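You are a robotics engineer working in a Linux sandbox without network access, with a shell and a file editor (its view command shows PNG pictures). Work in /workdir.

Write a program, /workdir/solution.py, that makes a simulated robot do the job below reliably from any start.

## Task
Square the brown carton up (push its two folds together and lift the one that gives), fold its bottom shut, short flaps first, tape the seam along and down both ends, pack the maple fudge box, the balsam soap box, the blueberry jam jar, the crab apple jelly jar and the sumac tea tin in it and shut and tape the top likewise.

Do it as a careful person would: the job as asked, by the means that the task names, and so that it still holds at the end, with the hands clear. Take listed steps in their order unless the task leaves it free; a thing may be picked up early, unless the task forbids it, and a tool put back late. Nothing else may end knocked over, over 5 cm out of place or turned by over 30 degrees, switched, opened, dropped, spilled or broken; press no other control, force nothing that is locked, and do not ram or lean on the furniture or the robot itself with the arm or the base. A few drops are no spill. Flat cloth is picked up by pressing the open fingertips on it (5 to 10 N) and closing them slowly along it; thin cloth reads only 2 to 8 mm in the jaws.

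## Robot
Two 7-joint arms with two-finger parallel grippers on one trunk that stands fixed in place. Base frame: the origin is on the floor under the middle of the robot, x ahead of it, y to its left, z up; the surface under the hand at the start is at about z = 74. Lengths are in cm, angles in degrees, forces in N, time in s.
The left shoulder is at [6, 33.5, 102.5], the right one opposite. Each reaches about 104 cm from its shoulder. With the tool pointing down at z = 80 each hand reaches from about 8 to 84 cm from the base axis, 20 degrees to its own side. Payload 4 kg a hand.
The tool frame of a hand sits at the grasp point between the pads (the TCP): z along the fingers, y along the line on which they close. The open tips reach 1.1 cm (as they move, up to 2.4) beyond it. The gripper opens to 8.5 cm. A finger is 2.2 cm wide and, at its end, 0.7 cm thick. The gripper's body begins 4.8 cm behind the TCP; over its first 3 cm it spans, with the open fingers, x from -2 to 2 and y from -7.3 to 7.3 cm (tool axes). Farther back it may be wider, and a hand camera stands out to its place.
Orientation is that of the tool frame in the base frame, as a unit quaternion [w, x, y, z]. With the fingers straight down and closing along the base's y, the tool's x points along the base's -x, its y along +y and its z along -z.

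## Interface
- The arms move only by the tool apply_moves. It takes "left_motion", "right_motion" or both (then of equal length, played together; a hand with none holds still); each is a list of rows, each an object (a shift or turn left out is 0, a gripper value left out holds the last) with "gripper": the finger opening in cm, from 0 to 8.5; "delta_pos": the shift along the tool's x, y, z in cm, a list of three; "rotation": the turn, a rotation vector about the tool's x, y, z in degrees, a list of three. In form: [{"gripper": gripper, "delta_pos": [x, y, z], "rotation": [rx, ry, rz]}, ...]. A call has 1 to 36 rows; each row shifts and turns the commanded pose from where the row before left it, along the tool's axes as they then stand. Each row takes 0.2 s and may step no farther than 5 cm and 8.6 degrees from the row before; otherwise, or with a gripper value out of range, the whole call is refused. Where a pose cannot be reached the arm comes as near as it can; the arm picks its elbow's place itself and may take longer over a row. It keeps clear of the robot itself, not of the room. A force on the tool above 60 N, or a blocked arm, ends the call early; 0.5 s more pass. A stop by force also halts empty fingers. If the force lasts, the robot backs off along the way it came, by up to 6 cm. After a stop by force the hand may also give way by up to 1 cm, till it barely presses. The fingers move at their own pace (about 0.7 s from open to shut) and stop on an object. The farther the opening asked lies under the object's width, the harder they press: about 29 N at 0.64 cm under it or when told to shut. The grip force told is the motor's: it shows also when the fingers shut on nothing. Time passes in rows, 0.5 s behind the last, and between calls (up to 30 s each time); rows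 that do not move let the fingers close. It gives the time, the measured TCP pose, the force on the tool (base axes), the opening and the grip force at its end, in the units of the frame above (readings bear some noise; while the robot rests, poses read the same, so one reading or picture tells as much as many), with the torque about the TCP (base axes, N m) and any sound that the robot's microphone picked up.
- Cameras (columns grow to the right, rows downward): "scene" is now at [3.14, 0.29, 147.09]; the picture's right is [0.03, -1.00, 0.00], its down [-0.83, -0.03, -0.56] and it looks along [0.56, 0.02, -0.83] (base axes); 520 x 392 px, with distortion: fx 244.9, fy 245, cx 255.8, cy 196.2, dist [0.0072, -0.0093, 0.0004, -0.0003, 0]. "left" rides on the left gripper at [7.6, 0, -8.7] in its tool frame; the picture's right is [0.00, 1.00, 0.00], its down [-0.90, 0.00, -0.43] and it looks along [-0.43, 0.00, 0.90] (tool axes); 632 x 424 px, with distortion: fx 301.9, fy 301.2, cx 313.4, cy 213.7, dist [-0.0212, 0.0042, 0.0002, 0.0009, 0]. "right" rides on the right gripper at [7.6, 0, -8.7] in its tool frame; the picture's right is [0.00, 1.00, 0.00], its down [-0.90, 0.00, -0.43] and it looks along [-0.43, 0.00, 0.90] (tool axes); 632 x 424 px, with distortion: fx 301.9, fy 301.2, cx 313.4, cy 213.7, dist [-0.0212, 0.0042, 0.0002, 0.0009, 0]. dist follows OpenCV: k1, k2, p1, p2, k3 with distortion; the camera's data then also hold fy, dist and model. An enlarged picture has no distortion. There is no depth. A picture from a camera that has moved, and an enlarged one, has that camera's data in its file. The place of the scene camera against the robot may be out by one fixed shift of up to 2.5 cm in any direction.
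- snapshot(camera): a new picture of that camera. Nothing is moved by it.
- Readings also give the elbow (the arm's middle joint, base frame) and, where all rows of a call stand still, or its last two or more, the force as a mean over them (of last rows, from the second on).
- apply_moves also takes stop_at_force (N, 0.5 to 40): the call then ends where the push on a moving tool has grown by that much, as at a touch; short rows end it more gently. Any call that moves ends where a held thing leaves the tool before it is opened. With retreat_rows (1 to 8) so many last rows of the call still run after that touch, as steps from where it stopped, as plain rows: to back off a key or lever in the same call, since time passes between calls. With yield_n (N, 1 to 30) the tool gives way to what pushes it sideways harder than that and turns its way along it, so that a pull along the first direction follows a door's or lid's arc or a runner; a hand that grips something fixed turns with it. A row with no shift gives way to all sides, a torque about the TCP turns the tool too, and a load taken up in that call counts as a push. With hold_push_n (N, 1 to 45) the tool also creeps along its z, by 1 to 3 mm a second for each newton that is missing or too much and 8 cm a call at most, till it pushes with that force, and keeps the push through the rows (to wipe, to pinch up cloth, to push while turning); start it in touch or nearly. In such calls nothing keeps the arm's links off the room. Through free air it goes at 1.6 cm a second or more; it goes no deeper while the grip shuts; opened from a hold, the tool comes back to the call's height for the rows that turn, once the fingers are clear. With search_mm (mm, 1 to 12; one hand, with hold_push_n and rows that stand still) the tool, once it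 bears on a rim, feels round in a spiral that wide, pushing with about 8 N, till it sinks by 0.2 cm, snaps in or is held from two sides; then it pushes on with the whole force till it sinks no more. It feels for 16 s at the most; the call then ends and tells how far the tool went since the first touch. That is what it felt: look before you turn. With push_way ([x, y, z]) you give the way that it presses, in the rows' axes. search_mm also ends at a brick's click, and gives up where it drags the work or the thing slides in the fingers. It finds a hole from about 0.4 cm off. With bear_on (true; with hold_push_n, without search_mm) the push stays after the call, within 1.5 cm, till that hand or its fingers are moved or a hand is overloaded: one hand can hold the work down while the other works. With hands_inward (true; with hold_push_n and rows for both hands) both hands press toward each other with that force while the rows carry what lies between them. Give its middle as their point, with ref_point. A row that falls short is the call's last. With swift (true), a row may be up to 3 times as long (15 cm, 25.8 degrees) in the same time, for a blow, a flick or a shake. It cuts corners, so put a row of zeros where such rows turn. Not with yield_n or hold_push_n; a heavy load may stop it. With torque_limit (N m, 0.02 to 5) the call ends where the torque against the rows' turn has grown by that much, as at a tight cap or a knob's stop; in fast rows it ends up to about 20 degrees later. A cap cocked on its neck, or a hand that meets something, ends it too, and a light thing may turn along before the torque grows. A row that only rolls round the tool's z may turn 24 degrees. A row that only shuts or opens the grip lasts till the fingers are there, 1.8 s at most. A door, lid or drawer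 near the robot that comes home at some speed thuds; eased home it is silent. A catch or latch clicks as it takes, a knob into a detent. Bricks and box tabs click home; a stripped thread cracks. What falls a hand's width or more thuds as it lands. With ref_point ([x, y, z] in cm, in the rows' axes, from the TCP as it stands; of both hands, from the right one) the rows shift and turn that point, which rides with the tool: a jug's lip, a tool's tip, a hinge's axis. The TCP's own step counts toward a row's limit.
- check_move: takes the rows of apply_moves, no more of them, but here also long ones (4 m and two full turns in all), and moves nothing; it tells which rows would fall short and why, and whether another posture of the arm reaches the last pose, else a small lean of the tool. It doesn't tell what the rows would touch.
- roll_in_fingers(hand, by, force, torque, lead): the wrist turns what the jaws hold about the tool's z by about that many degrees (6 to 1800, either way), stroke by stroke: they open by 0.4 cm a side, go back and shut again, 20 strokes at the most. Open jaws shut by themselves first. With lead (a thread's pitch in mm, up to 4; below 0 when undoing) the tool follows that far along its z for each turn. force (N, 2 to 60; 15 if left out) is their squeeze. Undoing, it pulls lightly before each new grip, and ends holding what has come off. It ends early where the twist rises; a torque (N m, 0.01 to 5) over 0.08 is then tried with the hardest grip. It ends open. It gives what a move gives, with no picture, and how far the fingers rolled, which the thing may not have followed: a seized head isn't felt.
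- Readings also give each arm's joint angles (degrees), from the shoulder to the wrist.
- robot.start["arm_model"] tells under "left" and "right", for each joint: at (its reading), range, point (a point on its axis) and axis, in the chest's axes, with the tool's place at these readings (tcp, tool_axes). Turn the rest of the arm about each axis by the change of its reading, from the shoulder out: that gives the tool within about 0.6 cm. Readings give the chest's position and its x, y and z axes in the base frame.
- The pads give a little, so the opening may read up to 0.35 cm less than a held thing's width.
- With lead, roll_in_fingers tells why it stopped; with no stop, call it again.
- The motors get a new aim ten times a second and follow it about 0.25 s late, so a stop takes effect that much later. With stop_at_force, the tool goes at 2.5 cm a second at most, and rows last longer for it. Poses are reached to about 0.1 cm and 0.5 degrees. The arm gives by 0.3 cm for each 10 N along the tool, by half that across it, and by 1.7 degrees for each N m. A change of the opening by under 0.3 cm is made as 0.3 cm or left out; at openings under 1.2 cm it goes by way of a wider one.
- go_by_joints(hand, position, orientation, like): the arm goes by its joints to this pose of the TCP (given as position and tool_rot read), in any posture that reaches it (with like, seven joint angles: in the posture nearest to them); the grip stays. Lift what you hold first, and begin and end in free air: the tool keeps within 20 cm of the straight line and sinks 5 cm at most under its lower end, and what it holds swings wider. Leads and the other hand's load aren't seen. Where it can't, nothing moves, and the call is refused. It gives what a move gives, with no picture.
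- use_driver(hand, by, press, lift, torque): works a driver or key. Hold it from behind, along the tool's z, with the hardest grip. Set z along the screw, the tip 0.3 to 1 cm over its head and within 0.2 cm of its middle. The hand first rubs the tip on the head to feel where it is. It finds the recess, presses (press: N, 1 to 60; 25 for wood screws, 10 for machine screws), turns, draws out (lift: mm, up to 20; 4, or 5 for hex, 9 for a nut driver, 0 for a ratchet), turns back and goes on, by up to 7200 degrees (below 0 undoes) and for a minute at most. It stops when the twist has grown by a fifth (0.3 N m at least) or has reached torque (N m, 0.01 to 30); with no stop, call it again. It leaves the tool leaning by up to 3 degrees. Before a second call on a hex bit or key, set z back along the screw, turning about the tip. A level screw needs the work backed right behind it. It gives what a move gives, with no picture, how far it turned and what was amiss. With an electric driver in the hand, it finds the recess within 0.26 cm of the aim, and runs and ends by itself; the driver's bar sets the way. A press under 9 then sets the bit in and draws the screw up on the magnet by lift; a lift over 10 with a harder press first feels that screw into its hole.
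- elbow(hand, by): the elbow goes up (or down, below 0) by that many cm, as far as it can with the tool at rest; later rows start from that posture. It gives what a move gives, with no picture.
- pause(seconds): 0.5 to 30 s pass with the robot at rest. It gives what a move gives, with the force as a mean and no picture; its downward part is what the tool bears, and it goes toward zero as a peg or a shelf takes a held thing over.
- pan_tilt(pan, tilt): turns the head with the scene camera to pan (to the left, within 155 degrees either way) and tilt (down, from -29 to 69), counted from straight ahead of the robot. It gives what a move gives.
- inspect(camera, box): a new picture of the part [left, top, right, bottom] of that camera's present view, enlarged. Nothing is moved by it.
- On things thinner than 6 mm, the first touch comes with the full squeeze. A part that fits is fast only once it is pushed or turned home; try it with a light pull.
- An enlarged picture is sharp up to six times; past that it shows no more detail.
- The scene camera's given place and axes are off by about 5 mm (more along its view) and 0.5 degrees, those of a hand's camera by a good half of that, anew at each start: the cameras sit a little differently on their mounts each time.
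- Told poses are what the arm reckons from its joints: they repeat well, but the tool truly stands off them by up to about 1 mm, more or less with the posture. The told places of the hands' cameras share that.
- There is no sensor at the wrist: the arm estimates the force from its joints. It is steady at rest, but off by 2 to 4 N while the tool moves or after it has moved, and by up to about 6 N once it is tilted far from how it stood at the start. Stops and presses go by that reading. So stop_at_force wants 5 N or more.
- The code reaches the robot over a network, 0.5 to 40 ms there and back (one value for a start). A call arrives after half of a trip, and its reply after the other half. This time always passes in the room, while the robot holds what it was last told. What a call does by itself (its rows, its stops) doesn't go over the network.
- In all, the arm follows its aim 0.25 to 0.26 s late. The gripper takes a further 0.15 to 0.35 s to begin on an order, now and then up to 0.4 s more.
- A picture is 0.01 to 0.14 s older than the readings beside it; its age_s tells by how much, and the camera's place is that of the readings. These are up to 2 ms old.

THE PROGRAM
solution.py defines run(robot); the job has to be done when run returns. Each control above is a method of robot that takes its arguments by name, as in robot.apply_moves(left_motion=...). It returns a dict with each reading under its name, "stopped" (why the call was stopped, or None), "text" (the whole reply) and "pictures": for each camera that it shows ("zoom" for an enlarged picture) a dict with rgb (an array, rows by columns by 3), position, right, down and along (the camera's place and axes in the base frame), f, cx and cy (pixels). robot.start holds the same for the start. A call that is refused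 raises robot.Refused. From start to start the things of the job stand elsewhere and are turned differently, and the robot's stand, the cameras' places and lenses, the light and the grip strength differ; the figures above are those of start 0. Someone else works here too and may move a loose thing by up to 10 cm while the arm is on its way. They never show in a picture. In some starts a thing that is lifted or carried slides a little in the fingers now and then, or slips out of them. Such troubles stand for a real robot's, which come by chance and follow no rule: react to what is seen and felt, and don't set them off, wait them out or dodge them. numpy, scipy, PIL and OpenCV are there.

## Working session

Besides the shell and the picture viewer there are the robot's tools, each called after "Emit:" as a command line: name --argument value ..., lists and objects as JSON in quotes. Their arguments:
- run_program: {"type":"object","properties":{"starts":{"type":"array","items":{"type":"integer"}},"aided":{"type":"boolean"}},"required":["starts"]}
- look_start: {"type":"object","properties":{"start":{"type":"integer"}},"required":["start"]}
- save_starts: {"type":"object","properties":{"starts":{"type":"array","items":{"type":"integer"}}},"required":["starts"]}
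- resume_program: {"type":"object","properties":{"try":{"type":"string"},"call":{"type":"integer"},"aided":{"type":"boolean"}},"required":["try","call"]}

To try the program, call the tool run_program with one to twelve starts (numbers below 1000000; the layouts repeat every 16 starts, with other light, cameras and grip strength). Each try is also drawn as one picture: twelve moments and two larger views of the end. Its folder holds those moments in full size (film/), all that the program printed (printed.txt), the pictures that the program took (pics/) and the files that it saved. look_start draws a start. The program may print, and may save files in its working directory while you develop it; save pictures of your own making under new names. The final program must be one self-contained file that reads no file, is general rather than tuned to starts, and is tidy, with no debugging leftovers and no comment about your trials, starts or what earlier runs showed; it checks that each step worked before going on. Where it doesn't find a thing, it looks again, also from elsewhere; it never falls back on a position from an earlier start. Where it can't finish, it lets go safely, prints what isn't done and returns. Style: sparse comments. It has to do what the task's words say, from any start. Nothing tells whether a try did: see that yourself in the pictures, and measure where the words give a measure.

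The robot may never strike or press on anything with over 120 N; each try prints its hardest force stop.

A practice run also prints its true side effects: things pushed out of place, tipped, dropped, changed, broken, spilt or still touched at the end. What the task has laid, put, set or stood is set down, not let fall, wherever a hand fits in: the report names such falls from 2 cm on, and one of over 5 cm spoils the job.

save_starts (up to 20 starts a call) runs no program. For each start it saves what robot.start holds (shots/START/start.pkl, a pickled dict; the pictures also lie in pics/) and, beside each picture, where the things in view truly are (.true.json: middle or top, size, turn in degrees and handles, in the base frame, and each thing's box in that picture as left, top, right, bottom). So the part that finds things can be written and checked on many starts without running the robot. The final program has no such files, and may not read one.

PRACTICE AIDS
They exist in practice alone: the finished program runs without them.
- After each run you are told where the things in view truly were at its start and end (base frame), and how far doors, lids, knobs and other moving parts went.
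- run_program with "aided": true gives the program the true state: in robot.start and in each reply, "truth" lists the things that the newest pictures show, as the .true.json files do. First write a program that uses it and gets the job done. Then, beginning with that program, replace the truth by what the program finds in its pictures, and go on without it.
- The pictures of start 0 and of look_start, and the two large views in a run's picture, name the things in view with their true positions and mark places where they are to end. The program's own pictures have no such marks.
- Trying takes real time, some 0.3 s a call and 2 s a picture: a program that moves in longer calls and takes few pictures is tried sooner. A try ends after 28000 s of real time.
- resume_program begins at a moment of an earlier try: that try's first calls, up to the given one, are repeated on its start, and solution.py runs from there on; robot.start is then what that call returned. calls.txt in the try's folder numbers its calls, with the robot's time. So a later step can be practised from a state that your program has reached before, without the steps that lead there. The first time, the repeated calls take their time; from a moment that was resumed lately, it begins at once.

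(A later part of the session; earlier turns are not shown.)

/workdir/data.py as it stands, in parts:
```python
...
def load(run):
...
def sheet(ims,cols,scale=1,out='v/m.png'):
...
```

```bash
cd /workdir && for d in runs/04[6-9]* runs/05*; do [ -f $d/log.txt ] && grep -H "left the tool" $d/log.txt | grep -vE "lift_off|back_off|shut:|lock:|lay_tape:[0-9]+ appl l|tape:[0-9]+ appl l|press:|shift_flat" | sed 's/runs.//; s/.log.txt//; s/the held thing.*//; s/ appl / /' | cut -c1-170; done | head -60
```

```text
046_start32:119 t254 tumble:1217 l[52.6,2.5,87.5] F[1,-6,0] g6.0/0 r[47.4,-27.3,87.5] F[4,2,2] g5.9/0 stopped in row 3 (left hand): 
046_start37:80 t182 tumble:1217 l[52.8,2.2,87.5] F[0,0,0] g6.0/0 r[47.5,-27.1,87.5] F[1,3,-1] g6.0/0 stopped in row 3 (right hand): 
046_start41:33 t58 place:998 l[53.0,23.0,83.0] F[1,2,0] g4.3/0 stopped in row 8 (left hand): 
046_start41:99 t220 tumble:1217 l[40.9,5.8,87.5] F[0,-1,0] g5.9/0 r[41.1,-23.9,87.5] F[1,-1,0] g5.9/0 stopped in row 3 (left hand): 
049_start57:106 t211 tumble:1324 l[43.6,5.4,87.6] F[-3,3,1] g6.0/0 r[38.4,-23.9,87.4] F[-3,3,0] g6.0/0 stopped in row 3 (right hand): 
049_start57:213 t444 tumble:1324 l[38.3,2.8,82.3] F[0,0,0] g6.0/0 r[40.5,-20.8,82.3] F[-3,2,0] g6.0/0 stopped in row 3 (left hand): 
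049_start60:87 t175 tumble:1324 l[51.0,2.7,87.5] F[1,-1,-3] g6.0/0 r[45.9,-26.6,87.6] F[-2,0,2] g6.0/0 stopped in row 3 (right hand): 
049_start60:225 t455 tumble:1322 l[45.5,-0.7,85.9] F[2,1,-5] g5.9/0 r[47.5,-22.7,86.1] F[-3,-7,1] g6.0/1 stopped in row 20 (left hand): 
049_start60:STOP a move was cut short: stopped in row 20 (left hand): 
049_start64:60 t113 place:1087 l[66.7,11.6,85.7] F[1,-3,0] g4.3/0 stopped in row 6 (left hand): 
049_start64:70 t131 place:1087 l[66.4,7.4,85.7] F[-1,0,0] g4.3/0 stopped in row 5 (left hand): 
049_start64:142 t284 tumble:1324 l[52.1,2.4,87.4] F[-2,-1,0] g6.0/0 r[46.9,-26.9,87.5] F[-2,-3,-1] g6.0/0 stopped in row 3 (left hand): 
049_start64:280 t562 tumble:1324 l[44.8,-0.4,82.3] F[0,-2,-1] g6.0/0 r[51.2,-23.6,82.3] F[-4,-1,-1] g6.0/0 stopped in row 4 (left hand): 
049_start65:73 t134 place:1087 l[24.3,-2.5,86.4] F[-2,-2,0] g4.3/0 stopped in row 5 (left hand): 
049_start65:141 t315 tumble:1324 l[51.0,3.3,87.4] F[-3,1,0] g6.0/0 r[45.8,-27.2,87.6] F[-1,2,-1] g6.0/0 stopped in row 4 (right hand): 
049_start65:252 t561 tumble:1324 l[43.7,-0.1,82.3] F[-1,1,0] g6.0/0 r[50.4,-23.1,82.3] F[0,2,0] g5.9/0 stopped in row 4 (right hand): 
054_start64:219 t466 put_gun_back:1535 r[50.9,-39.5,107.0] F[-3,-2,-1] g0.0/19 stopped in row 5 (right hand): 
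055_start41:125 t248 tumble:1329 l[43.2,-0.2,87.5] F[2,1,2] g6.0/0 r[41.6,-29.0,87.7] F[1,-2,-1] g6.1/0 stopped in row 5 (left hand): 
055_start41:143 t286 tumble:1334 l[46.1,11.2,87.4] F[-1,-3,0] g6.0/0 r[40.8,-18.5,87.4] F[1,-1,-1] g6.0/0 stopped in row 4 (right hand): 
055_start41:223 t456 put_gun_back:1573 r[34.2,-49.5,91.3] F[1,0,0] g0.0/16 stopped in row 15 (right hand): 
055_start41:272 t576 tumble:1334 l[40.8,8.4,82.3] F[1,-2,-1] g5.9/0 r[43.0,-15.2,82.3] F[1,-1,0] g5.9/0 stopped in row 4 (left hand): 
055_start41:325 t692 place:1093 l[34.1,32.0,87.9] F[-1,0,0] g4.4/0 stopped in row 4 (left hand): 
055_start41:367 t794 place:1093 l[62.7,14.8,88.0] F[0,-2,-2] g4.6/0 stopped in row 4 (left hand): 
055_start50:87 t194 tumble:1334 l[52.1,5.5,87.4] F[3,3,-2] g6.0/0 r[46.9,-24.2,87.4] F[-4,-3,0] g6.0/0 stopped in row 4 (left hand): 
055_start50:211 t466 tumble:1334 l[44.9,2.6,82.2] F[3,2,1] g6.0/0 r[50.8,-20.7,82.3] F[-4,-1,-2] g6.0/0 stopped in row 4 (left hand): 
055_start53:88 t181 tumble:1334 l[52.8,4.8,87.4] F[0,-1,-4] g6.0/0 r[47.6,-24.7,87.4] F[-2,-2,0] g6.0/0 stopped in row 3 (left hand): 
055_start53:210 t454 tumble:1334 l[44.7,1.3,82.2] F[1,0,-5] g6.0/0 r[52.7,-20.8,82.2] F[0,-2,0] g6.0/0 stopped in row 3 (left hand): 
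055_start60:97 t201 tumble:1334 l[45.5,11.6,87.4] F[1,-2,-4] g6.0/0 r[40.4,-17.8,87.5] F[-2,0,1] g5.9/0 stopped in row 3 (left hand): 
055_start60:218 t496 tumble:1334 l[40.6,8.7,82.2] F[1,-4,-6] g5.9/0 r[42.5,-14.4,82.4] F[-2,2,0] g5.9/0 stopped in row 3 (left hand): 
056_start67:99 t199 attempt:1384 l[50.6,7.0,87.4] F[4,1,7] g6.0/0 r[45.4,-22.7,87.5] F[-1,-1,0] g6.0/0 stopped in row 4 (right hand): 
056_start68:119 t256 attempt:1384 l[51.1,6.4,87.5] F[0,-2,-2] g6.0/0 r[45.8,-23.1,87.4] F[1,1,1] g6.0/0 stopped in row 3 (right hand): 
056_start70:98 t204 attempt:1384 l[51.1,6.3,87.4] F[0,-3,-2] g5.9/0 r[45.9,-22.9,87.4] F[1,5,4] g5.9/0 stopped in row 3 (right hand): 
056_start71:98 t212 attempt:1384 l[51.2,6.7,87.4] F[-1,-3,-3] g6.0/0 r[45.9,-23.4,87.4] F[-1,-1,1] g6.0/0 stopped in row 4 (left hand): 
056_start72:111 t220 attempt:1384 l[50.6,7.1,87.4] F[6,1,0] g6.0/0 r[45.3,-22.7,87.4] F[0,2,2] g5.9/0 stopped in row 4 (left hand): 
056_start74:119 t241 attempt:1384 l[52.6,4.9,87.6] F[-1,-1,4] g5.9/0 r[47.4,-24.5,87.4] F[1,0,-1] g5.9/0 stopped in row 3 (right hand): 
056_start75:97 t203 attempt:1384 l[50.6,6.9,87.4] F[-2,-3,1] g5.9/0 r[45.3,-22.6,87.3] F[0,2,1] g6.0/0 stopped in row 3 (left hand): 
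056_start78:76 t171 attempt:1384 l[47.1,10.2,87.5] F[0,-3,-3] g6.0/0 r[41.8,-19.4,87.4] F[0,2,2] g6.0/0 stopped in row 3 (right hand): 
057_start67:99 t199 attempt:1390 l[51.2,6.6,87.4] F[4,3,8] g5.0/0 r[45.9,-23.3,87.4] F[-1,-1,0] g6.0/0 stopped in row 4 (right hand): 
057_start67:219 t457 attempt:1390 l[43.8,3.3,82.2] F[6,0,4] g5.9/0 r[50.2,-19.6,82.2] F[-1,-1,1] g6.0/0 stopped in row 4 (right hand): 
057_start68:66 t121 place:1133 l[49.5,16.4,85.7] F[0,-1,-1] g4.4/0 stopped in row 5 (left hand): 
057_start68:128 t274 attempt:1390 l[51.1,6.8,87.4] F[-1,-2,-2] g6.0/0 r[45.8,-23.6,87.5] F[0,2,2] g6.0/0 stopped in row 4 (right hand): 
057_start68:247 t534 attempt:1390 l[44.0,3.5,82.4] F[-1,0,-2] g6.0/0 r[50.3,-19.6,82.2] F[1,1,3] g6.0/0 stopped in row 4 (left hand): 
057_start68:447 t983 put_gun_back:1622 r[43.9,-59.6,91.4] F[0,3,1] g0.0/30 stopped in row 14 (right hand): 
057_start70:98 t203 attempt:1390 l[51.0,6.6,87.5] F[-2,-2,-1] g5.9/0 r[45.9,-23.4,87.4] F[2,4,4] g6.1/0 stopped in row 4 (left hand): 
057_start70:216 t461 attempt:1390 l[43.8,3.4,82.2] F[-2,-2,-3] g6.0/0 r[50.2,-19.5,82.3] F[0,3,2] g5.9/0 stopped in row 4 (left hand): 
057_start71:98 t212 attempt:1390 l[51.0,6.3,87.4] F[-1,-2,-4] g6.0/0 r[45.8,-23.0,87.4] F[0,-1,1] g6.0/0 stopped in row 3 (right hand): 
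057_start71:218 t471 attempt:1390 l[43.9,3.4,82.2] F[1,-2,-3] g6.0/0 r[50.3,-19.6,82.2] F[0,-1,-1] g6.0/0 stopped in row 4 (left hand): 
058_start72:110 t216 attempt:1390 l[50.6,7.0,87.5] F[4,2,3] g6.0/0 r[45.4,-22.7,87.4] F[0,2,1] g5.9/0 stopped in row 4 (right hand): 
058_start72:228 t473 attempt:1390 l[43.3,3.8,82.2] F[4,0,1] g6.0/0 r[49.8,-19.0,82.3] F[-1,2,2] g5.9/0 stopped in row 4 (left hand): 
058_start73:138 t273 attempt:1390 l[46.7,10.7,87.3] F[0,-2,-2] g6.0/0 r[41.4,-18.9,87.4] F[2,1,0] g6.0/0 stopped in row 3 (left hand): 
058_start73:253 t537 attempt:1390 l[41.5,8.0,82.2] F[-1,-1,1] g6.0/0 r[43.6,-15.8,82.2] F[2,1,1] g6.0/0 stopped in row 4 (left hand): 
058_start74:119 t246 attempt:1390 l[52.7,5.3,87.4] F[-1,0,2] g6.0/0 r[47.3,-24.8,87.5] F[0,0,0] g6.0/0 stopped in row 4 (left hand): 
058_start74:236 t497 attempt:1390 l[45.8,2.0,82.2] F[2,-2,2] g6.0/0 r[51.2,-21.2,82.4] F[1,0,-1] g5.9/0 stopped in row 3 (left hand): 
058_start75:94 t202 attempt:1390 l[50.6,6.9,87.4] F[-1,-3,1] g5.9/0 r[45.4,-22.6,87.5] F[2,0,2] g5.9/0 stopped in row 3 (left hand): 
058_start75:211 t454 attempt:1390 l[43.3,3.9,82.3] F[-2,-3,-1] g6.0/0 r[49.9,-19.1,82.2] F[1,2,0] g5.9/0 stopped in row 4 (left hand): 
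058_start76:97 t201 attempt:1390 l[45.2,12.6,87.4] F[-3,-4,-1] g6.0/0 r[39.8,-17.8,87.4] F[5,2,-4] g6.0/0 stopped in row 4 (left hand): 
058_start76:178 t370 put_gun_back:1622 r[45.0,-43.0,95.9] F[5,3,-2] g0.0/31 stopped in row 12 (right hand): 
058_start76:224 t487 attempt:1390 l[40.0,9.5,82.2] F[-1,-3,-1] g6.0/0 r[42.0,-14.3,82.3] F[5,2,-3] g6.0/0 stopped in row 4 (left hand): 
058_start77:110 t227 attempt:1390 l[51.0,6.3,87.5] F[1,0,-3] g6.0/0 r[46.0,-22.9,87.4] F[1,2,0] g6.0/0 stopped in row 3 (right hand): 
058_start77:230 t488 attempt:1390 l[43.8,3.5,82.3] F[-1,0,-2] g5.0/0 r[50.3,-19.7,82.2] F[-1,2,-1] g6.0/0 stopped in row 4 (left hand): 
```

```bash
cd /workdir && cat data.py vt.py t_good.py | head -120; python3 - <<'E'
from data import *
D=load('058_start79')
for d in D:
    if d['call'] in (334,337,340): print(d['call'],d['now']['left_force'],d['now']['left_position'],d['now']['left_finger_gap'],d['now']['left_grip_force'])
E
grep "^336 " runs/058_start79/log.txt
```

```text
import pickle,glob,cv2,numpy as np
def load(run):
    out=[]
    with open(sorted(glob.glob(f'runs/{run}/data.pkl'))[-1],'rb') as f:
        while True:
            try: d=pickle.load(f)
            except EOFError: break
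            d['pic']['rgb']=cv2.imdecode(np.frombuffer(d['pic'].pop('png'),np.uint8),1)[...,::-1].copy()
            d['T']={t['name']:t for t in d['truth'] or []}
            out.append(d)
    return out
def sheet(ims,cols,scale=1,out='v/m.png'):
    ims=[cv2.resize(i,None,fx=scale,fy=scale,interpolation=cv2.INTER_AREA) for i in ims]
    h=max(i.shape[0] for i in ims);w=max(i.shape[1] for i in ims)
    M=np.zeros((h*((len(ims)+cols-1)//cols),w*cols,3),np.uint8)
    for k,i in enumerate(ims):
        if i.ndim==2: i=np.repeat((np.clip(i,0,1)*255).astype(np.uint8)[...,None],3,2)
        M[k//cols*h:k//cols*h+i.shape[0],k%cols*w:k%cols*w+i.shape[1]]=i
    cv2.imwrite(out,M[...,::-1])
import sys,time,vis0
from data import load,sheet
exec(''.join(open('src/'+f).read() for f in ('a_kin.py','c_eyes.py')))
def tspot(T,n):
    t=T[n]
    if n=='brown carton':
        f=Spot(at_height(t['centre'],TABLE),t['yaw']+90); return Spot(f.at(l=-8.5),f.yaw)
    if n=='red tape gun':
        g=Spot(at_height(t['centre'],GUN_LEVEL),t['yaw']); return Spot(g.at(-8.9,-1.67),g.yaw)
    if n=='carton leaflet':
        L=Spot(at_height(t['centre'],TABLE),t['yaw']+90); return Spot(L.at(-9.65),L.yaw)
    return Spot(at_height(t['centre'],TABLE),t['yaw'])
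def draw(im,v,shape,spot,col=(255,255,0)):
    for c in shape[1]+shape[2]:
        p,n=v.outline(c,spot,60); px=v.project(spot.c+p@rot(UP,spot.yaw).T)
        for q in px: cv2.circle(im,(int(round(q[0]*8)),int(round(q[1]*8))),5,col,-1,cv2.LINE_AA,3)
def tbox(T,z):
    g=lambda n:A(T['brown carton'+n]['centre']) if 'brown carton'+n in T else None
    f=g(''); yaw=T['brown carton']['yaw']
    if g(' back wall') is not None: c=(f+g(' back wall'))/2
    elif g(' left wall') is not None and g(' right wall') is not None: c=(g(' left wall')+g(' right wall'))/2
    else:
        w=g(' left wall') if g(' left wall') is not None else g(' right wall'); s=frame(yaw)[0]
        if w is None: return None
        c=w-s*12*np.sign((w-f)@s)
    return Spot(at_height(c,z),wrap(yaw-45,180)+45)
from vt import *
import glob
S0=vis0.start(0); w,x,y,z=S0['left_tool_rot']; R0=Rot.from_quat([x,y,z,w]).as_matrix(); P0=S0['pictures']['left']
cam=lambda P:np.column_stack([P['right'],P['down'],P['along']])
def pose(d):
    R=cam(d['pic'])@np.linalg.inv(R0.T@cam(P0)); return d['pic']['position']-R@R0.T@(A(P0['position'])-S0['left_position']),R
import vt
res={}; ims=[]; E=Eyes(None,type('H',(),{'from_blocks':lambda s,p:np.full(len(p),9)})()); SC=[0]; _f=fit
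def fit(*a,**k): r=_f(*a,**k); SC[0]=r; return r
vt.fit=fit
for run in sorted(glob.glob('runs/04[468]_start*')):
    seen=set()
    for d in load(run[5:]):
        if d['cam']=='left' and d['kind']=='good' and sys.argv[1]=='hand': names=[n for n in GOODS if n in d['T'] and norm((A(d['T'][n]['centre'])-pose(d)[0])[:2])<2]
        elif d['cam']=='zoom' and d['kind'] in ('goods','goodszone') and sys.argv[1]=='scene' and not seen: names=[n for n in GOODS if n in d['T']]
        else: continue
        v=View(d['pic'])
        for n in names:
            t=d['T'][n]
            if t['tilt']>5 or t['centre'][2]>78 or (n,tuple(np.round(t['centre']))) in seen: continue
            seen.add((n,tuple(np.round(t['centre']))))
            s=tspot(d['T'],n); others={m:tspot(d['T'],m) for m in GOODS if m in d['T'] and (d['cam']=='left' or 'tin' in n)}
            E.find_good(v,n,[Spot(s.at(a,b),s.yaw) for a in (-8,0,8) for b in (-8,0,8)] if d['cam']=='left' else tiles(range(20,78,10),range(-12,50,10)),4 if d['cam']=='left' else 5,others); f,sc=SC[0]
            res.setdefault(n,[]).append(sc)
            if sc<0.58 or norm(f.c-s.c)>(1.2 if d['cam']=='left' else 4.5):
                px=v.project(s.c+UP*GOODS[n][2]).astype(int)
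                if len(ims)<12: print(run[5:],d['call'],n[:5],'%.2f err %.1f'%(sc,norm(f.c-s.c)),v.tone[px[1],px[0]].round(2))
                ims.append(cv2.getRectSubPix(d['pic']['rgb'],(160,160),tuple(map(float,px))))
print({n[:5]:np.percentile(r,[0,10,50]).round(2).tolist()+[len(r)] for n,r in res.items()})
if ims: sheet(ims[:16],8)
336 t756 lay_tape:1680 appl r[23.2,-17.2,100.6] F[-1,-3,-4] g2.2/22 stopped in row 9 (left hand): the held thing left the tool; the commanded pose is now the measured one  Traceback (most recent call last):
  File "<stdin>", line 4, in <module>
KeyError: 'left_force'
```

```bash
cd /workdir && python3 - <<'E'
from data import *
D=load('058_start77')
ims=[]
for d in D:
    if d['call'] in (307,316,320,327):
        print(d['call'],d['cam'],d['T'].get('sumac tea tin')); ims.append(cv2.resize(d['pic']['rgb'],(632,424)) )
sheet(ims,2)
E
```

```text
307 left {'name': 'sumac tea tin', 'centre': [44.1, 26.2, 77.1], 'size': [5.1, 5.1, 6.2], 'yaw': 153.0, 'tilt': 0, 'foot_top_z': [74.0, 80.2]}
316 zoom {'name': 'sumac tea tin', 'centre': [47.5, 32.0, 76.5], 'size': [5.1, 5.1, 6.2], 'yaw': 142.0, 'tilt': 89, 'foot_top_z': [73.9, 79.2]}
320 left {'name': 'sumac tea tin', 'centre': [47.5, 32.0, 76.5], 'size': [5.1, 5.1, 6.2], 'yaw': 142.0, 'tilt': 89, 'foot_top_z': [73.9, 79.2]}
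327 left {'name': 'sumac tea tin', 'centre': [47.5, 32.0, 76.5], 'size': [5.1, 5.1, 6.2], 'yaw': 142.0, 'tilt': 89, 'foot_top_z': [73.9, 79.2]}
```

View /workdir/v/m.png

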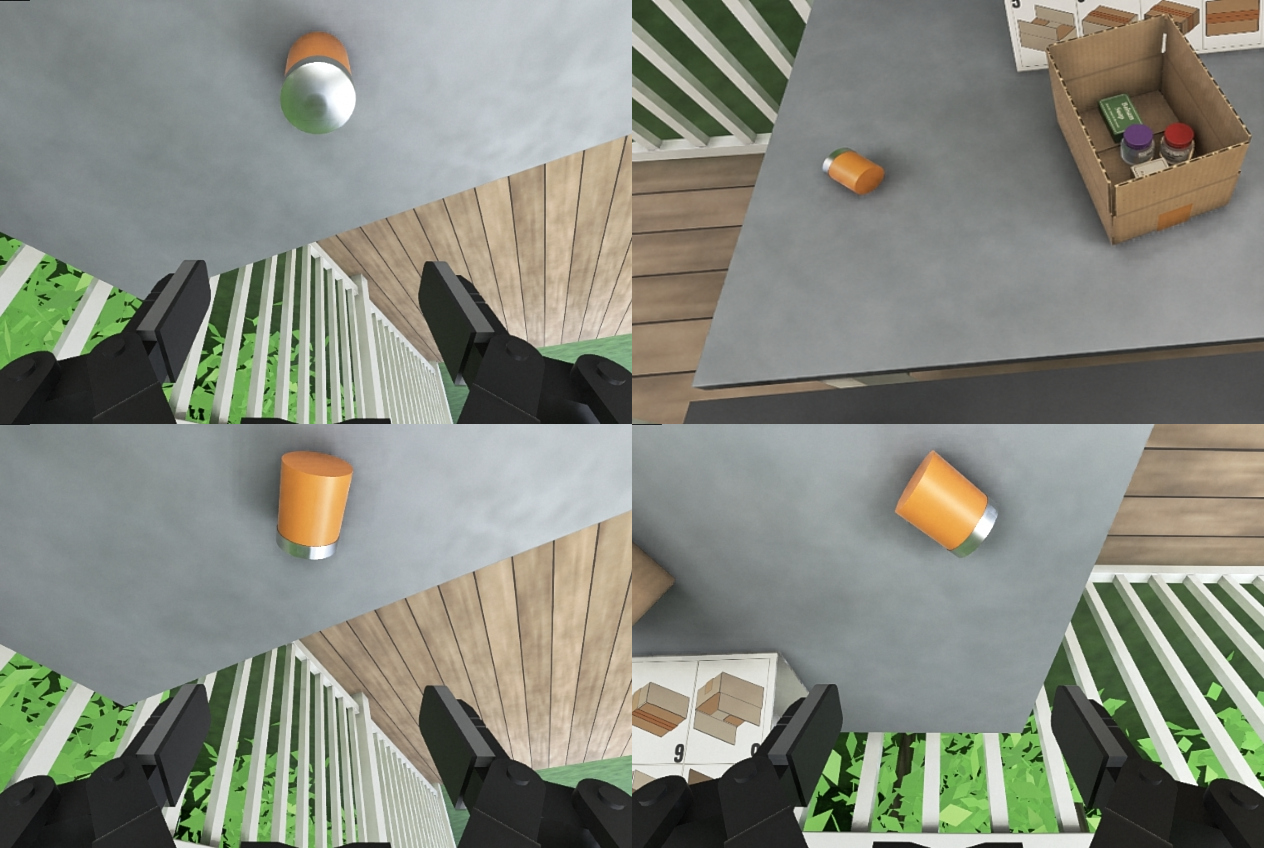

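```bash
cd /workdir && ls runs/058_start79 | head -30; sed -n 333,340p runs/058_start79/calls.txt | cut -c1-300; grep -h "lay_tape.* appl l.*F\[.*,2[0-9]\]" runs/05[578]*/log.txt | awk '{print $7,$6}' | sort | uniq -c | sort -rn | head -30; cat mock.py | head -120
```

```text
calls.txt
data.pkl
film
film.png
log.txt
pics
printed.txt
solution.py
state0.pkl
state1.pkl
state10.pkl
state2.pkl
state3.pkl
state4.pkl
state5.pkl
state6.pkl
state7.pkl
state8.pkl
state9.pkl
333 747.3 s apply_moves
334 747.3 s snapshot
335 753.2 s apply_moves
336 755.6 s apply_moves
337 755.6 s snapshot
338 757.6 s apply_moves
339 761.7 s apply_moves
340 761.7 s snapshot
      1 g5.3/7 F[-4,9,22]
      1 g5.3/6 F[2,4,22]
      1 g5.3/6 F[-2,4,23]
      1 g5.3/6 F[-1,10,22]
      1 g5.2/9 F[0,4,21]
      1 g5.2/7 F[0,1,22]
      1 g5.2/7 F[-3,3,23]
      1 g5.2/7 F[-2,6,21]
      1 g5.2/7 F[-1,3,23]
      1 g5.2/6 F[1,3,20]
      1 g5.2/6 F[1,1,22]
      1 g5.2/6 F[1,1,21]
      1 g5.2/6 F[-4,6,22]
      1 g5.2/6 F[-4,5,22]
      1 g5.2/6 F[-2,2,24]
      1 g5.2/6 F[-1,5,22]
      1 g5.2/5 F[3,1,23]
      1 g5.2/5 F[1,4,22]
      1 g5.2/5 F[-3,-1,22]
      1 g5.2/5 F[-2,4,21]
      1 g5.2/5 F[-1,0,21]
      1 g5.2/4 F[-2,3,20]
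      1 g5.1/6 F[-3,6,23]
      1 g5.1/6 F[-3,2,22]
      1 g5.1/6 F[-2,3,24]
      1 g5.1/6 F[-1,3,22]
      1 g5.1/4 F[3,0,22]
      1 g5.1/4 F[2,1,22]
      1 g5.0/6 F[-1,3,20]
import sys,time,copy,vis0,traceback
src=''.join(open('src/'+f).read() for f in ('a_kin.py','b_hands.py','c_eyes.py','d_job.py'))
exec(compile(src,'all.py','exec')); open('all.py','w').write(src)
EDGE=[32.5,18,32.5,18,23,33,27.5,23,18,18,32.5,22.5,22.5,18,18,28]
FOOT={0:(85,-20,0),2:(85,-10,0),5:(78,-15,0),6:(73,-15,0),10:(83,-25,0),15:(77,-10,0)}
import json,os
LAY=json.load(open('layouts.json')) if os.path.exists('layouts.json') else {}
class Refused(Exception): pass
class Mock:
    Refused=Refused
    def __init__(s,k):
        s.k=k; s.start=vis0.start(k); s.arm={h:Arm(s.start,h) for h in HANDS}
        s.q={h:np.radians([s.start[h+'_joint angles']]) for h in HANDS}
        s.cmd={h:tuple(x[0] for x in s.arm[h].forward(s.q[h])[:2]) for h in HANDS}
        s.gap={h:8.5 for h in HANDS}; s.calls=0; s.shut={h:0 for h in HANDS}; s.rows=0; s.swings=0; s.log={}; s.worst={}; s.stage=''; s.job=None
    def reply(s,**kw):
        r={'stopped':None,'heard':'rip snap',**kw}
        for h in HANDS:
            x,y,z,w=Rot.from_matrix(s.cmd[h][1]).as_quat()
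            r.update({h+'_position':s.cmd[h][0].tolist(),h+'_tool_rot':[w,x,y,z],h+'_force':[0,0,0],h+'_torque':[0,0,0],h+'_finger_gap':s.gap[h]+0.2,h+'_grip_force':20*s.shut[h],h+'_joint angles':np.degrees(s.q[h][0]).tolist()})
        s.calls+=1
        return r
    def note(s,key,v):
        d=s.log.setdefault(s.stage,{}); d[key]=min(d.get(key,99),v)
    def watch(s):
        H=s.job.hands; B={h:H.balls(h,s.q[h])[0] for h in HANDS}
        G=norm(B['left'][:,None]-B['right'])-BALL_RADII-BALL_RADII[:,None]
        s.note('hands',min(G[:10].min(),G[:,:10].min())); G[:10]=99; G[:,:10]=99; s.note('arms',G.min())
        if G.min()<s.log[s.stage].get('arms',99)+1e-9: s.worst[s.stage]=(np.unravel_index(G.argmin(),G.shape),[f.lineno for f in traceback.extract_stack() if f.name in ('shut','tape','lock','square','attempt','pack')][-1:],{h:np.degrees(s.q[h][0]).round().astype(int).tolist() for h in HANDS})
        for h in HANDS:
            b=B[h]
            s.note('post',min((np.hypot(norm(b[:-2,:2]-f),np.maximum(b[:-2,2]-t,0))-r-BALL_RADII[:-2]).min() for f,t,r in POSTS))
            s.note('low',(b[5:,2]-BALL_RADII[5:]).min()-74)
            s.note('room',np.degrees(np.minimum(s.q[h]-s.arm[h].low,s.arm[h].high-s.q[h])).min())
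            rm=np.degrees(np.minimum(s.q[h]-s.arm[h].low,s.arm[h].high-s.q[h]))[0]
            if rm.min()<=s.log[s.stage]['room']: s.worst[s.stage+'room']=(h,int(rm.argmin())+1,s.cmd[h][0].round().tolist(),s.cmd[h][1][:,2].round(1).tolist(),[f.name for f in traceback.extract_stack()][2:-3][-4:])
            s.note('-strain',-s.arm[h].strain(s.q[h])[0])
            if 'leaflet' in H.blocks:
                c,ax,hf=H.blocks['leaflet']; s.note('leaf',(norm(np.maximum(np.abs((b-c)@ax)-hf,0))-BALL_RADII).min())
    def apply_moves(s,left_motion=None,right_motion=None,**kw):
        M={h:m for h,m in (('left',left_motion),('right',right_motion)) if m}
        n=len(next(iter(M.values()))); assert n<=36
        for i in range(n):
            for h,m in M.items():
                r=m[i]; p,R=s.cmd[h]
                assert norm(A(r['delta_pos']))<=5 and norm(A(r['rotation']))<=8.6
                s.cmd[h]=p+R@r['delta_pos'],R@Rot.from_rotvec(np.radians(r['rotation'])).as_matrix()
                if 'gripper' in r: s.shut[h]=r['gripper']<s.gap[h]
                s.gap[h]=r.get('gripper',s.gap[h])
                s.q[h],ok=s.arm[h].solve(s.cmd[h],s.q[h],12)
                if not ok[0]:
                    print('   SHORT',s.stage,h,s.cmd[h][0].round(1),s.cmd[h][1][:,2].round(2),np.degrees(s.q[h][0]).round())
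                    return s.reply(**{h+' hand out of reach':1})
            s.rows+=1
            if i%2==0 or i==n-1: s.watch()
        return s.reply()
    def go_by_joints(s,hand,position,orientation,like):
        w,x,y,z=orientation; s.cmd[hand]=A(position),Rot.from_quat([x,y,z,w]).as_matrix()
        s.q[hand],ok=s.arm[hand].solve(s.cmd[hand],np.radians([like]),20); assert ok[0]
        s.swings+=1
        return s.reply()
class Eyes(Eyes):
    def __init__(s,robot,hands):
        super().__init__(robot,hands); s.k=robot.k; T=s.T=vis0.truth(s.k); s.T.update(LAY.get(str(s.k),{}))
        c=T['brown carton']; y0=c['yaw']+90
        front=Spot(at_height(c['centre'],TABLE),y0); s.F=Spot(front.at(l=-8.5),y0)
        if 'red tape gun' in T: g=Spot(at_height(T['red tape gun']['centre'],GUN_LEVEL),T['red tape gun']['yaw'])
        else: g=Spot(at_height(front.c+[3,-42,0],GUN_LEVEL),y0+5)
        s.G=Spot(g.at(-8.5,-2.0),g.yaw)
    def face(s,p): pass
    def from_hand(s,h): pass
    def sure(s,f,l=0): return f[0] if f else s.F
    def flat_from_above(s,depth=0): return s.F
    def leaflet(s):
        T=s.T
        if 'carton leaflet' in T: L=Spot(at_height(T['carton leaflet']['centre'],TABLE),T['carton leaflet']['yaw']+90); return Spot(L.at(-8.9),L.yaw)
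        return Spot([*FOOT[s.k][:2],TABLE],0)
    def borders(s,th): return Spot([EDGE[s.k],0,TABLE],0),Spot([0,LEFT[s.k],TABLE],-90)
    def goods(s,g): return g if g is not GOODS else {n:Spot(at_height(s.T[n]['centre'],TABLE),s.T[n]['yaw']) for n in GOODS}
    def good(s,n,g): return g[n]
    def flat(s,p): return p
    def gun(s,p): return p
    def gun_from_above(s): return s.G
    def carton(s,p,*a,**k): return p,1
    def taped(s,box):
        peek = box.at(HALF_LONG + 3, 0, 3.5), leaning(box.s, 0)
        s.hands.travel('right', [shifted(peek, UP * 5), peek], gap=8.5); s.hands.go(right=peek); s.hands.back_off('right'); return True
    def gun_in_hand(s): return np.zeros(4)
    def between_fingers(s,*a): pass
    def in_carton(s,*a): pass
def fit(*a,**k): return None
LEFT=[47,36,58,58,42,52,58,52,42,52,42,58,42,42,42,45]
class MJ(Job):
    def expect(s,ok,t,k=Trouble):
        if 'reach' in t or 'free place' in t or 'tape does' in t or 'packed' in t: Job.expect(s,ok,t)
    def shift_flat(s,by): s.eyes.F=Spot(s.flat.at(l=by),s.flat.yaw); s.moved.append('flat+%.1f'%by); Job.shift_flat(s,by)
    def feel_wall(s,pose_at,sign): s.hands.go(right=pose_at(0)); return 0
    def set_aside(s,n):
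        a=s.goods[n].c; Job.set_aside(s,n); s.moved.append('%s%s>%s'%(n[:4],a[:2].round().astype(int).tolist(),s.goods[n].c[:2].round().astype(int).tolist()))
def why(H,hand,poses):
    for n in range(1,len(poses)+1):
        if not len(H.rate(hand,poses[:n])[0]):
            return '%s pose %d/%d %s z%s x%s alone:%d'%(hand,n,len(poses),poses[n-1][0].round(1),poses[n-1][1][:,2].round(2),poses[n-1][1][:,0].round(2),len(H.rate(hand,poses[n-1:n])[0]))
    return hand+' reachable; cost %.1f'%H.cost(hand,poses)
def best(s,options):
    try: return Job.best(s,options)
    except Trouble:
        for o in options[:6]: print('      ',*[why(s.hands,h,o[h]) for h in HANDS if h in o])
        raise
MJ.best=best
_travel=Hands.travel
def travel(s,hand,poses,gap=None):
    try: return _travel(s,hand,poses,gap)
    except Trouble:
        print('      ',why(s,hand,poses),'clear',s.clearance(hand,s.rate(hand,poses)[0][:4]).round(1) if len(s.rate(hand,poses)[0]) else '',s.clearance(hand,s.joints(hand)[None])); raise
Hands.travel=travel
if __name__=='__main__':
  for k in map(int,sys.argv[1:]):
    r=Mock(k); j=r.job=MJ(r); j.moved=[]; t0=time.time(); res='ok'
    for name,step in j.steps():
```

```bash
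cd /workdir && grep -nE "attempt|tube|EYE.*carton |=== step" runs/058_start78/log.txt | sed -n 8,75p | cut -d: -f2- | sed 's/the held thing left.*/LEFT/; s/ appl / /' | cut -c1-150; cat ed.py; cat src/dev_slip.py | head -60
```

```text
65 t141 attempt:1376 go_b l[38.3,2.4,94.5] F[-2,0,0] g6.0/0   q[-19, 30, -57, 114, -9, 33, 20] 
66 t148 attempt:1376 go_b l[42.0,-0.1,96.4] F[0,1,-1] g6.0/0   q[2, 24, -33, 105, -20, 40, -107] 
67 t150 attempt:1376 r[42.0,-18.8,97.5] F[1,1,-1] g6.0/0   
68 t151 attempt:1376 r[42.2,-36.4,96.4] F[0,1,1] g6.0/0   
69 t156 attempt:1377 l[42.0,-1.6,86.5] F[0,1,0] g6.0/0 r[42.2,-35.0,86.5] F[2,0,2] g6.0/0   
EYE 71 tube 14 [0.2, 0.0, 0.0] -0.5 score 0.56
72 t158 attempt:1381 l[42.2,-4.1,86.4] F[0,14,0] g6.0/2 r[42.3,-32.5,86.5] F[-1,-13,0] g6.0/1   
73 t166 attempt:1384 l[47.2,3.8,88.8] F[2,13,-6] g6.2/4 r[42.2,-24.1,88.9] F[-2,-13,1] g6.2/3   
74 t168 attempt:1384 l[47.2,9.4,88.9] F[2,11,-6] g6.2/4 r[42.2,-18.5,88.8] F[-2,-12,0] g6.2/4   
75 t169 attempt:1385 l[47.1,9.4,87.7] F[0,14,4] g6.2/6 r[42.2,-18.4,87.7] F[-3,-13,8] g6.3/6   
76 t170 attempt:1390 l[47.2,10.4,87.5] F[1,0,-3] g6.0/0 r[41.8,-19.4,87.4] F[1,3,1] g6.0/0 stopped in row 4 (left hand): LEFT
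77 t171 attempt:1390 l[47.2,11.4,87.4] F[0,-2,-2] g6.0/0 r[41.7,-20.5,87.4] F[0,2,1] g6.0/0   
78 t172 attempt:1390 l[48.0,15.3,91.4] F[1,-2,-5] g6.0/0 r[40.9,-24.4,91.5] F[1,-1,0] g6.0/0   
=== step 5 shutting the bottom after call 78
EYE 84 carton [43.4, -4.5] 80 err [-0.47, -0.32, -0.0] -0.3 score 0.67
EYE 91 carton [43.6, -4.2] 29 err [0.22, -0.24, -0.0] -0.2 score 0.68
=== step 6 taping the bottom after call 112
=== step 7 turning the carton over after call 176
EYE 178 carton [43.3, -4.2] 30 err [-0.08, -0.14, -0.0] -0.5 score 0.80
179 t390 attempt:1376 l[34.0,45.0,103.0] F[-2,2,1] g6.1/0   
180 t392 attempt:1376 go_b l[40.4,27.6,97.6] F[1,0,1] g6.1/0   q[-39, 6, -45, 118, -4, 47, -128] 
181 t394 attempt:1376 go_b l[36.0,8.6,97.7] F[-1,0,-1] g6.1/0   q[-45, 10, -78, 127, -10, 25, -142] 
182 t396 attempt:1376 r[33.8,-45.0,102.9] F[-1,1,0] g6.0/0   
183 t399 attempt:1376 go_b r[42.6,-32.7,100.6] F[-1,1,1] g6.0/0   q[-47, 27, -48, 94, -2, 78, -10] 
184 t402 attempt:1376 go_b r[50.6,-17.0,97.7] F[-1,0,1] g6.0/0   q[-2, 34, -7, 80, -23, 80, -58] 
185 t407 attempt:1377 l[36.7,7.2,87.8] F[0,0,-1] g6.1/0 r[49.7,-15.7,87.7] F[0,1,0] g6.0/0   
EYE 187 carton [43.3, -4.2] 29 err [-0.08, -0.16, -0.0] -0.5 score 0.80
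188 t410 attempt:1381 l[38.2,5.0,87.7] F[-6,14,4] g6.1/3 r[48.6,-13.7,87.8] F[4,-11,0] g6.1/2   
189 t412 attempt:1384 l[39.5,3.2,88.6] F[-1,-1,-3] g6.0/0 r[47.0,-17.3,88.8] F[-1,2,0] g6.0/0 stopped in row 6 (left hand): LEFT
190 t413 attempt:1390 l[38.5,5.9,88.5] F[1,0,-1] g6.0/0 r[47.9,-19.9,88.8] F[-1,2,0] g6.0/0   
191 t414 attempt:1390 l[37.2,9.6,92.6] F[0,0,-3] g6.0/0 r[49.3,-23.7,92.8] F[-1,2,0] g6.0/0   
EYE 197 carton [43.4, -7.0] 20 err [-0.05, -0.09, -0.0] -0.2 score 0.81
198 t426 attempt:1376 l[38.4,6.8,97.7] F[0,1,0] g6.0/0   
199 t428 attempt:1376 r[48.4,-20.8,97.6] F[-1,1,0] g6.0/0   
200 t433 attempt:1377 l[39.0,5.3,87.8] F[0,0,-2] g6.0/0 r[47.8,-19.4,87.7] F[0,0,3] g6.0/0   
EYE 202 carton [43.4, -7.0] 20 err [-0.05, -0.07, -0.0] -0.2 score 0.81
203 t435 attempt:1381 l[39.9,2.9,87.7] F[-4,13,4] g6.1/3 r[47.1,-17.2,87.7] F[4,-13,2] g6.1/1   
204 t443 attempt:1384 l[44.3,-0.3,88.1] F[0,15,-5] g6.2/5 r[46.1,-21.5,88.1] F[1,-16,0] g6.2/5   
205 t449 attempt:1384 l[42.3,6.6,83.6] F[-1,14,-4] g6.2/4 r[44.2,-15.3,83.7] F[0,-15,2] g6.2/3   
206 t451 attempt:1385 l[42.3,6.6,82.3] F[0,15,2] g6.2/5 r[44.2,-15.3,82.4] F[0,-14,7] g6.2/6   
207 t452 attempt:1390 l[42.0,7.6,82.3] F[0,1,-1] g6.0/0 r[44.0,-16.2,82.2] F[0,2,1] g6.0/0 stopped in row 4 (right hand): LEFT
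208 t453 attempt:1390 l[41.8,8.6,82.2] F[0,-1,-3] g6.0/0 r[44.1,-17.3,82.2] F[0,2,2] g6.0/0   
209 t454 attempt:1390 l[41.5,12.6,86.3] F[0,0,-3] g6.0/0 r[44.5,-21.2,86.3] F[0,1,-1] g6.0/0   
=== step 8 packing after call 213
EYE 215 carton [43.2, -4.3] 5 err [0.08, -0.04, -0.0] -0.3 score 0.78
EYE 217 carton [43.2, -4.3] 5 err [0.07, -0.04, -0.0] -0.4 score 0.78
EYE 223 carton [43.0, -4.3] 28 err [0.11, -0.1, -0.0] 0.4 score 0.74
EYE 240 in_carton maple [36.5, -7.6] 28 err [-0.14, 0.17, 0.5] -0.2 score 0.73
EYE 243 carton [42.9, -4.4] 28 err [-0.05, -0.11, -0.0] 0.3 score 0.77
EYE 255 in_carton balsa [49.9, -0.8] 29 err [0.13, -0.03, 0.5] 0.6 score 0.90
EYE 259 carton [42.9, -4.4] 28 err [-0.05, -0.12, -0.0] 0.2 score 0.76
EYE 271 in_carton blueb [44.0, -4.0] 28 err [-0.0, -0.13, 0.5] 0.0 score 0.91
EYE 275 carton [42.9, -4.4] 28 err [-0.05, -0.12, -0.0] 0.2 score 0.76
EYE 286 in_carton crab  [44.4, -9.6] 28 err [-0.17, -0.09, 0.5] 0.0 score 1.04
EYE 290 carton [42.9, -4.4] 28 err [-0.05, -0.11, -0.0] 0.2 score 0.76
EYE 302 in_carton sumac [39.5, -0.6] 28 err [-0.21, -0.44, 0.5] 0.0 score 0.55
=== step 9 shutting the top after call 303
EYE 305 carton [42.9, -4.4] 28 err [-0.04, -0.12, -0.0] 0.2 score 0.76
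EYE 312 carton [43.0, -4.4] 28 err [0.06, -0.09, -0.0] 0.3 score 0.74
=== step 10 taping the top after call 332
class F:
    def __init__(s,f): s.f='src/'+f if '/' not in f else f; s.s=open(s.f).read()
    def __call__(s,a,b,n=1):
        assert s.s.count(a)==n,(s.s.count(a),a)
        s.s=s.s.replace(a,b); open(s.f,'w').write(s.s)
    def cut(s,a,b,new):
        i=s.s.index(a); j=s.s.index(b,i) if b else len(s.s); s.s=s.s[:i]+new+s.s[j:]; open(s.f,'w').write(s.s)


def run(robot):
    robot = Counted(robot)
    job = Job(robot); hands, eyes = job.hands, job.eyes
    for t in robot.start['truth']: TT[t['name']] = dict(t, call=0)
    first = {n: A(t['centre']) for n, t in TT.items() if n in GOODS or n in ('brown carton', 'red tape gun', 'carton leaflet')}
    hands.park(*HANDS); eyes.face(-5); job.find_leaflet()
    job.flat = tspot('brown carton'); job.block(job.flat, 13.5, 20.5, TABLE + 1.3)
    def good(name, goods):
        robot.snapshot(camera='left'); s = tspot(name)
        if not s.near(goods[name], 0.5, 999): log('NUDGE', name, (s.c - goods[name].c).round(1), round(s.yaw - goods[name].yaw))
        return Spot(s.c, goods[name].yaw + wrap(s.yaw - goods[name].yaw, 180))
    eyes.good = good
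    def rel(name, h):
        t = TT[name]; p, R = hands.pose(h)
        return (A(t['centre']) - p) @ R, t['tilt'], t['call'] == CALLS[0]
    def goods_round():
      for name in GOODS:
        job.goods = {n: tspot(n) for n in GOODS}
        if TT[name]['tilt'] > 20 or TT[name]['centre'][2] < 70: continue
        try: way = job.pick(name, 12, lambda pose: [[shifted(pose, UP * 9), pose]])
        except Trouble as t: log('SLIP', name, t); continue
        if not way: log('SLIP', name, 'miss'); continue
        pose = way[-1]; r0 = rel(name, 'left')[0]; out = []; t0 = hands.now['time_s']
        for by in ([0, 0, 4], [0, 0, 9], [0, -6, 9], [0, 6, 9], [0, -6, 9], [0, 0, 9]):
            ok = hands.move(left=shifted(pose, A(by)), laden=True, rest=2)
            r, tilt, fresh = rel(name, 'left')
            if norm(r - r0) > 0.15 or not ok: out.append('t%.1f %s/%d%s' % (hands.now['time_s'] - t0, (r - r0).round(1).tolist(), tilt, '' if ok else ' OUT')); r0 = r
            if not ok: break
        if ok: hands.move(left=shifted(pose, -UP * 0.3), step=1, stop_at_force=7, laden=True)
        log('SLIP', name[:5], 'grip %.0f' % hands.squeeze('left'), *out, 'down %.1f' % (hands.pose('left')[0][2] - pose[0][2]))
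        hands.grip(left=7); hands.go(left=shifted(pose, UP * 12)); robot.snapshot(camera='scene')
    def gun_round():
        name = 'red tape gun'; robot.snapshot(camera='right'); gun = tspot(name)
        if TT[name]['tilt'] > 20: return
        grasp = gun.at(GUN_GRASP[0]); tip = job.raising(gun, -45 - gun.yaw, A([min(grasp[0], 48), np.clip(grasp[1], -60, -50), 0]))
        box = Spot([46, -11, ON_FLAPS], 17); top = box.at(z=0.2)
        b = job.roller_at(top - box.l * 17, UP, -box.s, 0); b = b[0], rot(UP, -25) @ b[1]
        legs = [shifted(tip[-1], UP * 5), b, job.on_far(box, -1.4, -2, -88, 0), job.roller_at(top, UP, -box.s, -45), job.roller_at(top - box.s * 14, -box.s, -UP, 42), b, shifted(tip[-1], UP * 5)]
        hands.travel('right', [shifted(tip[0], UP * 20)] + tip + legs, gap=6.5)
        robot.snapshot(camera='right')
        if not tspot(name).near(gun, 0.5, 3): log('NUDGE gun', (tspot(name).c - gun.c).round(1), round(tspot(name).yaw - gun.yaw)); return gun_round()
        hands.go(right=tip[0], step=2); hands.grip(right=0); robot.snapshot(camera='right')
        r0 = rel(name, 'right')[0]; out = []; t0 = hands.now['time_s']
        for k, leg in enumerate([tip[1:]] + legs + [tip[::-1]]):
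            ok = hands.move(right=leg, step=2.5, laden=True)
            if k in (0, 1, 3, 5, 7): robot.snapshot(camera='right')
            r, tilt, fresh = rel(name, 'right')
            if norm(r - r0) > 0.15 or not ok: out.append('k%d t%.1f %s%s' % (k, hands.now['time_s'] - t0, (r - r0).round(1).tolist(), '' if ok else ' OUT')); r0 = r
            if not ok: break
        log('SLIP gun', 'grip %.0f' % hands.squeeze('right'), *out)
        hands.grip(right=6); hands.go(right=shifted(hands.aim['right'], UP * 10)); hands.park('right'); robot.snapshot(camera='scene')
        log('SLIP gun ends', TT[name]['centre'], TT[name]['yaw'], TT[name]['tilt'])
    for f in (goods_round, lambda: hands.park('left'), gun_round, gun_round, goods_round):
        try: f()
        except Trouble as t: log('SLIP trouble', t)
    log('NUDGE all', {n[:5]: (A(TT[n]['centre']) - c).round(1).tolist() for n, c in first.items() if norm(A(TT[n]['centre']) - c) > 0.6})
```

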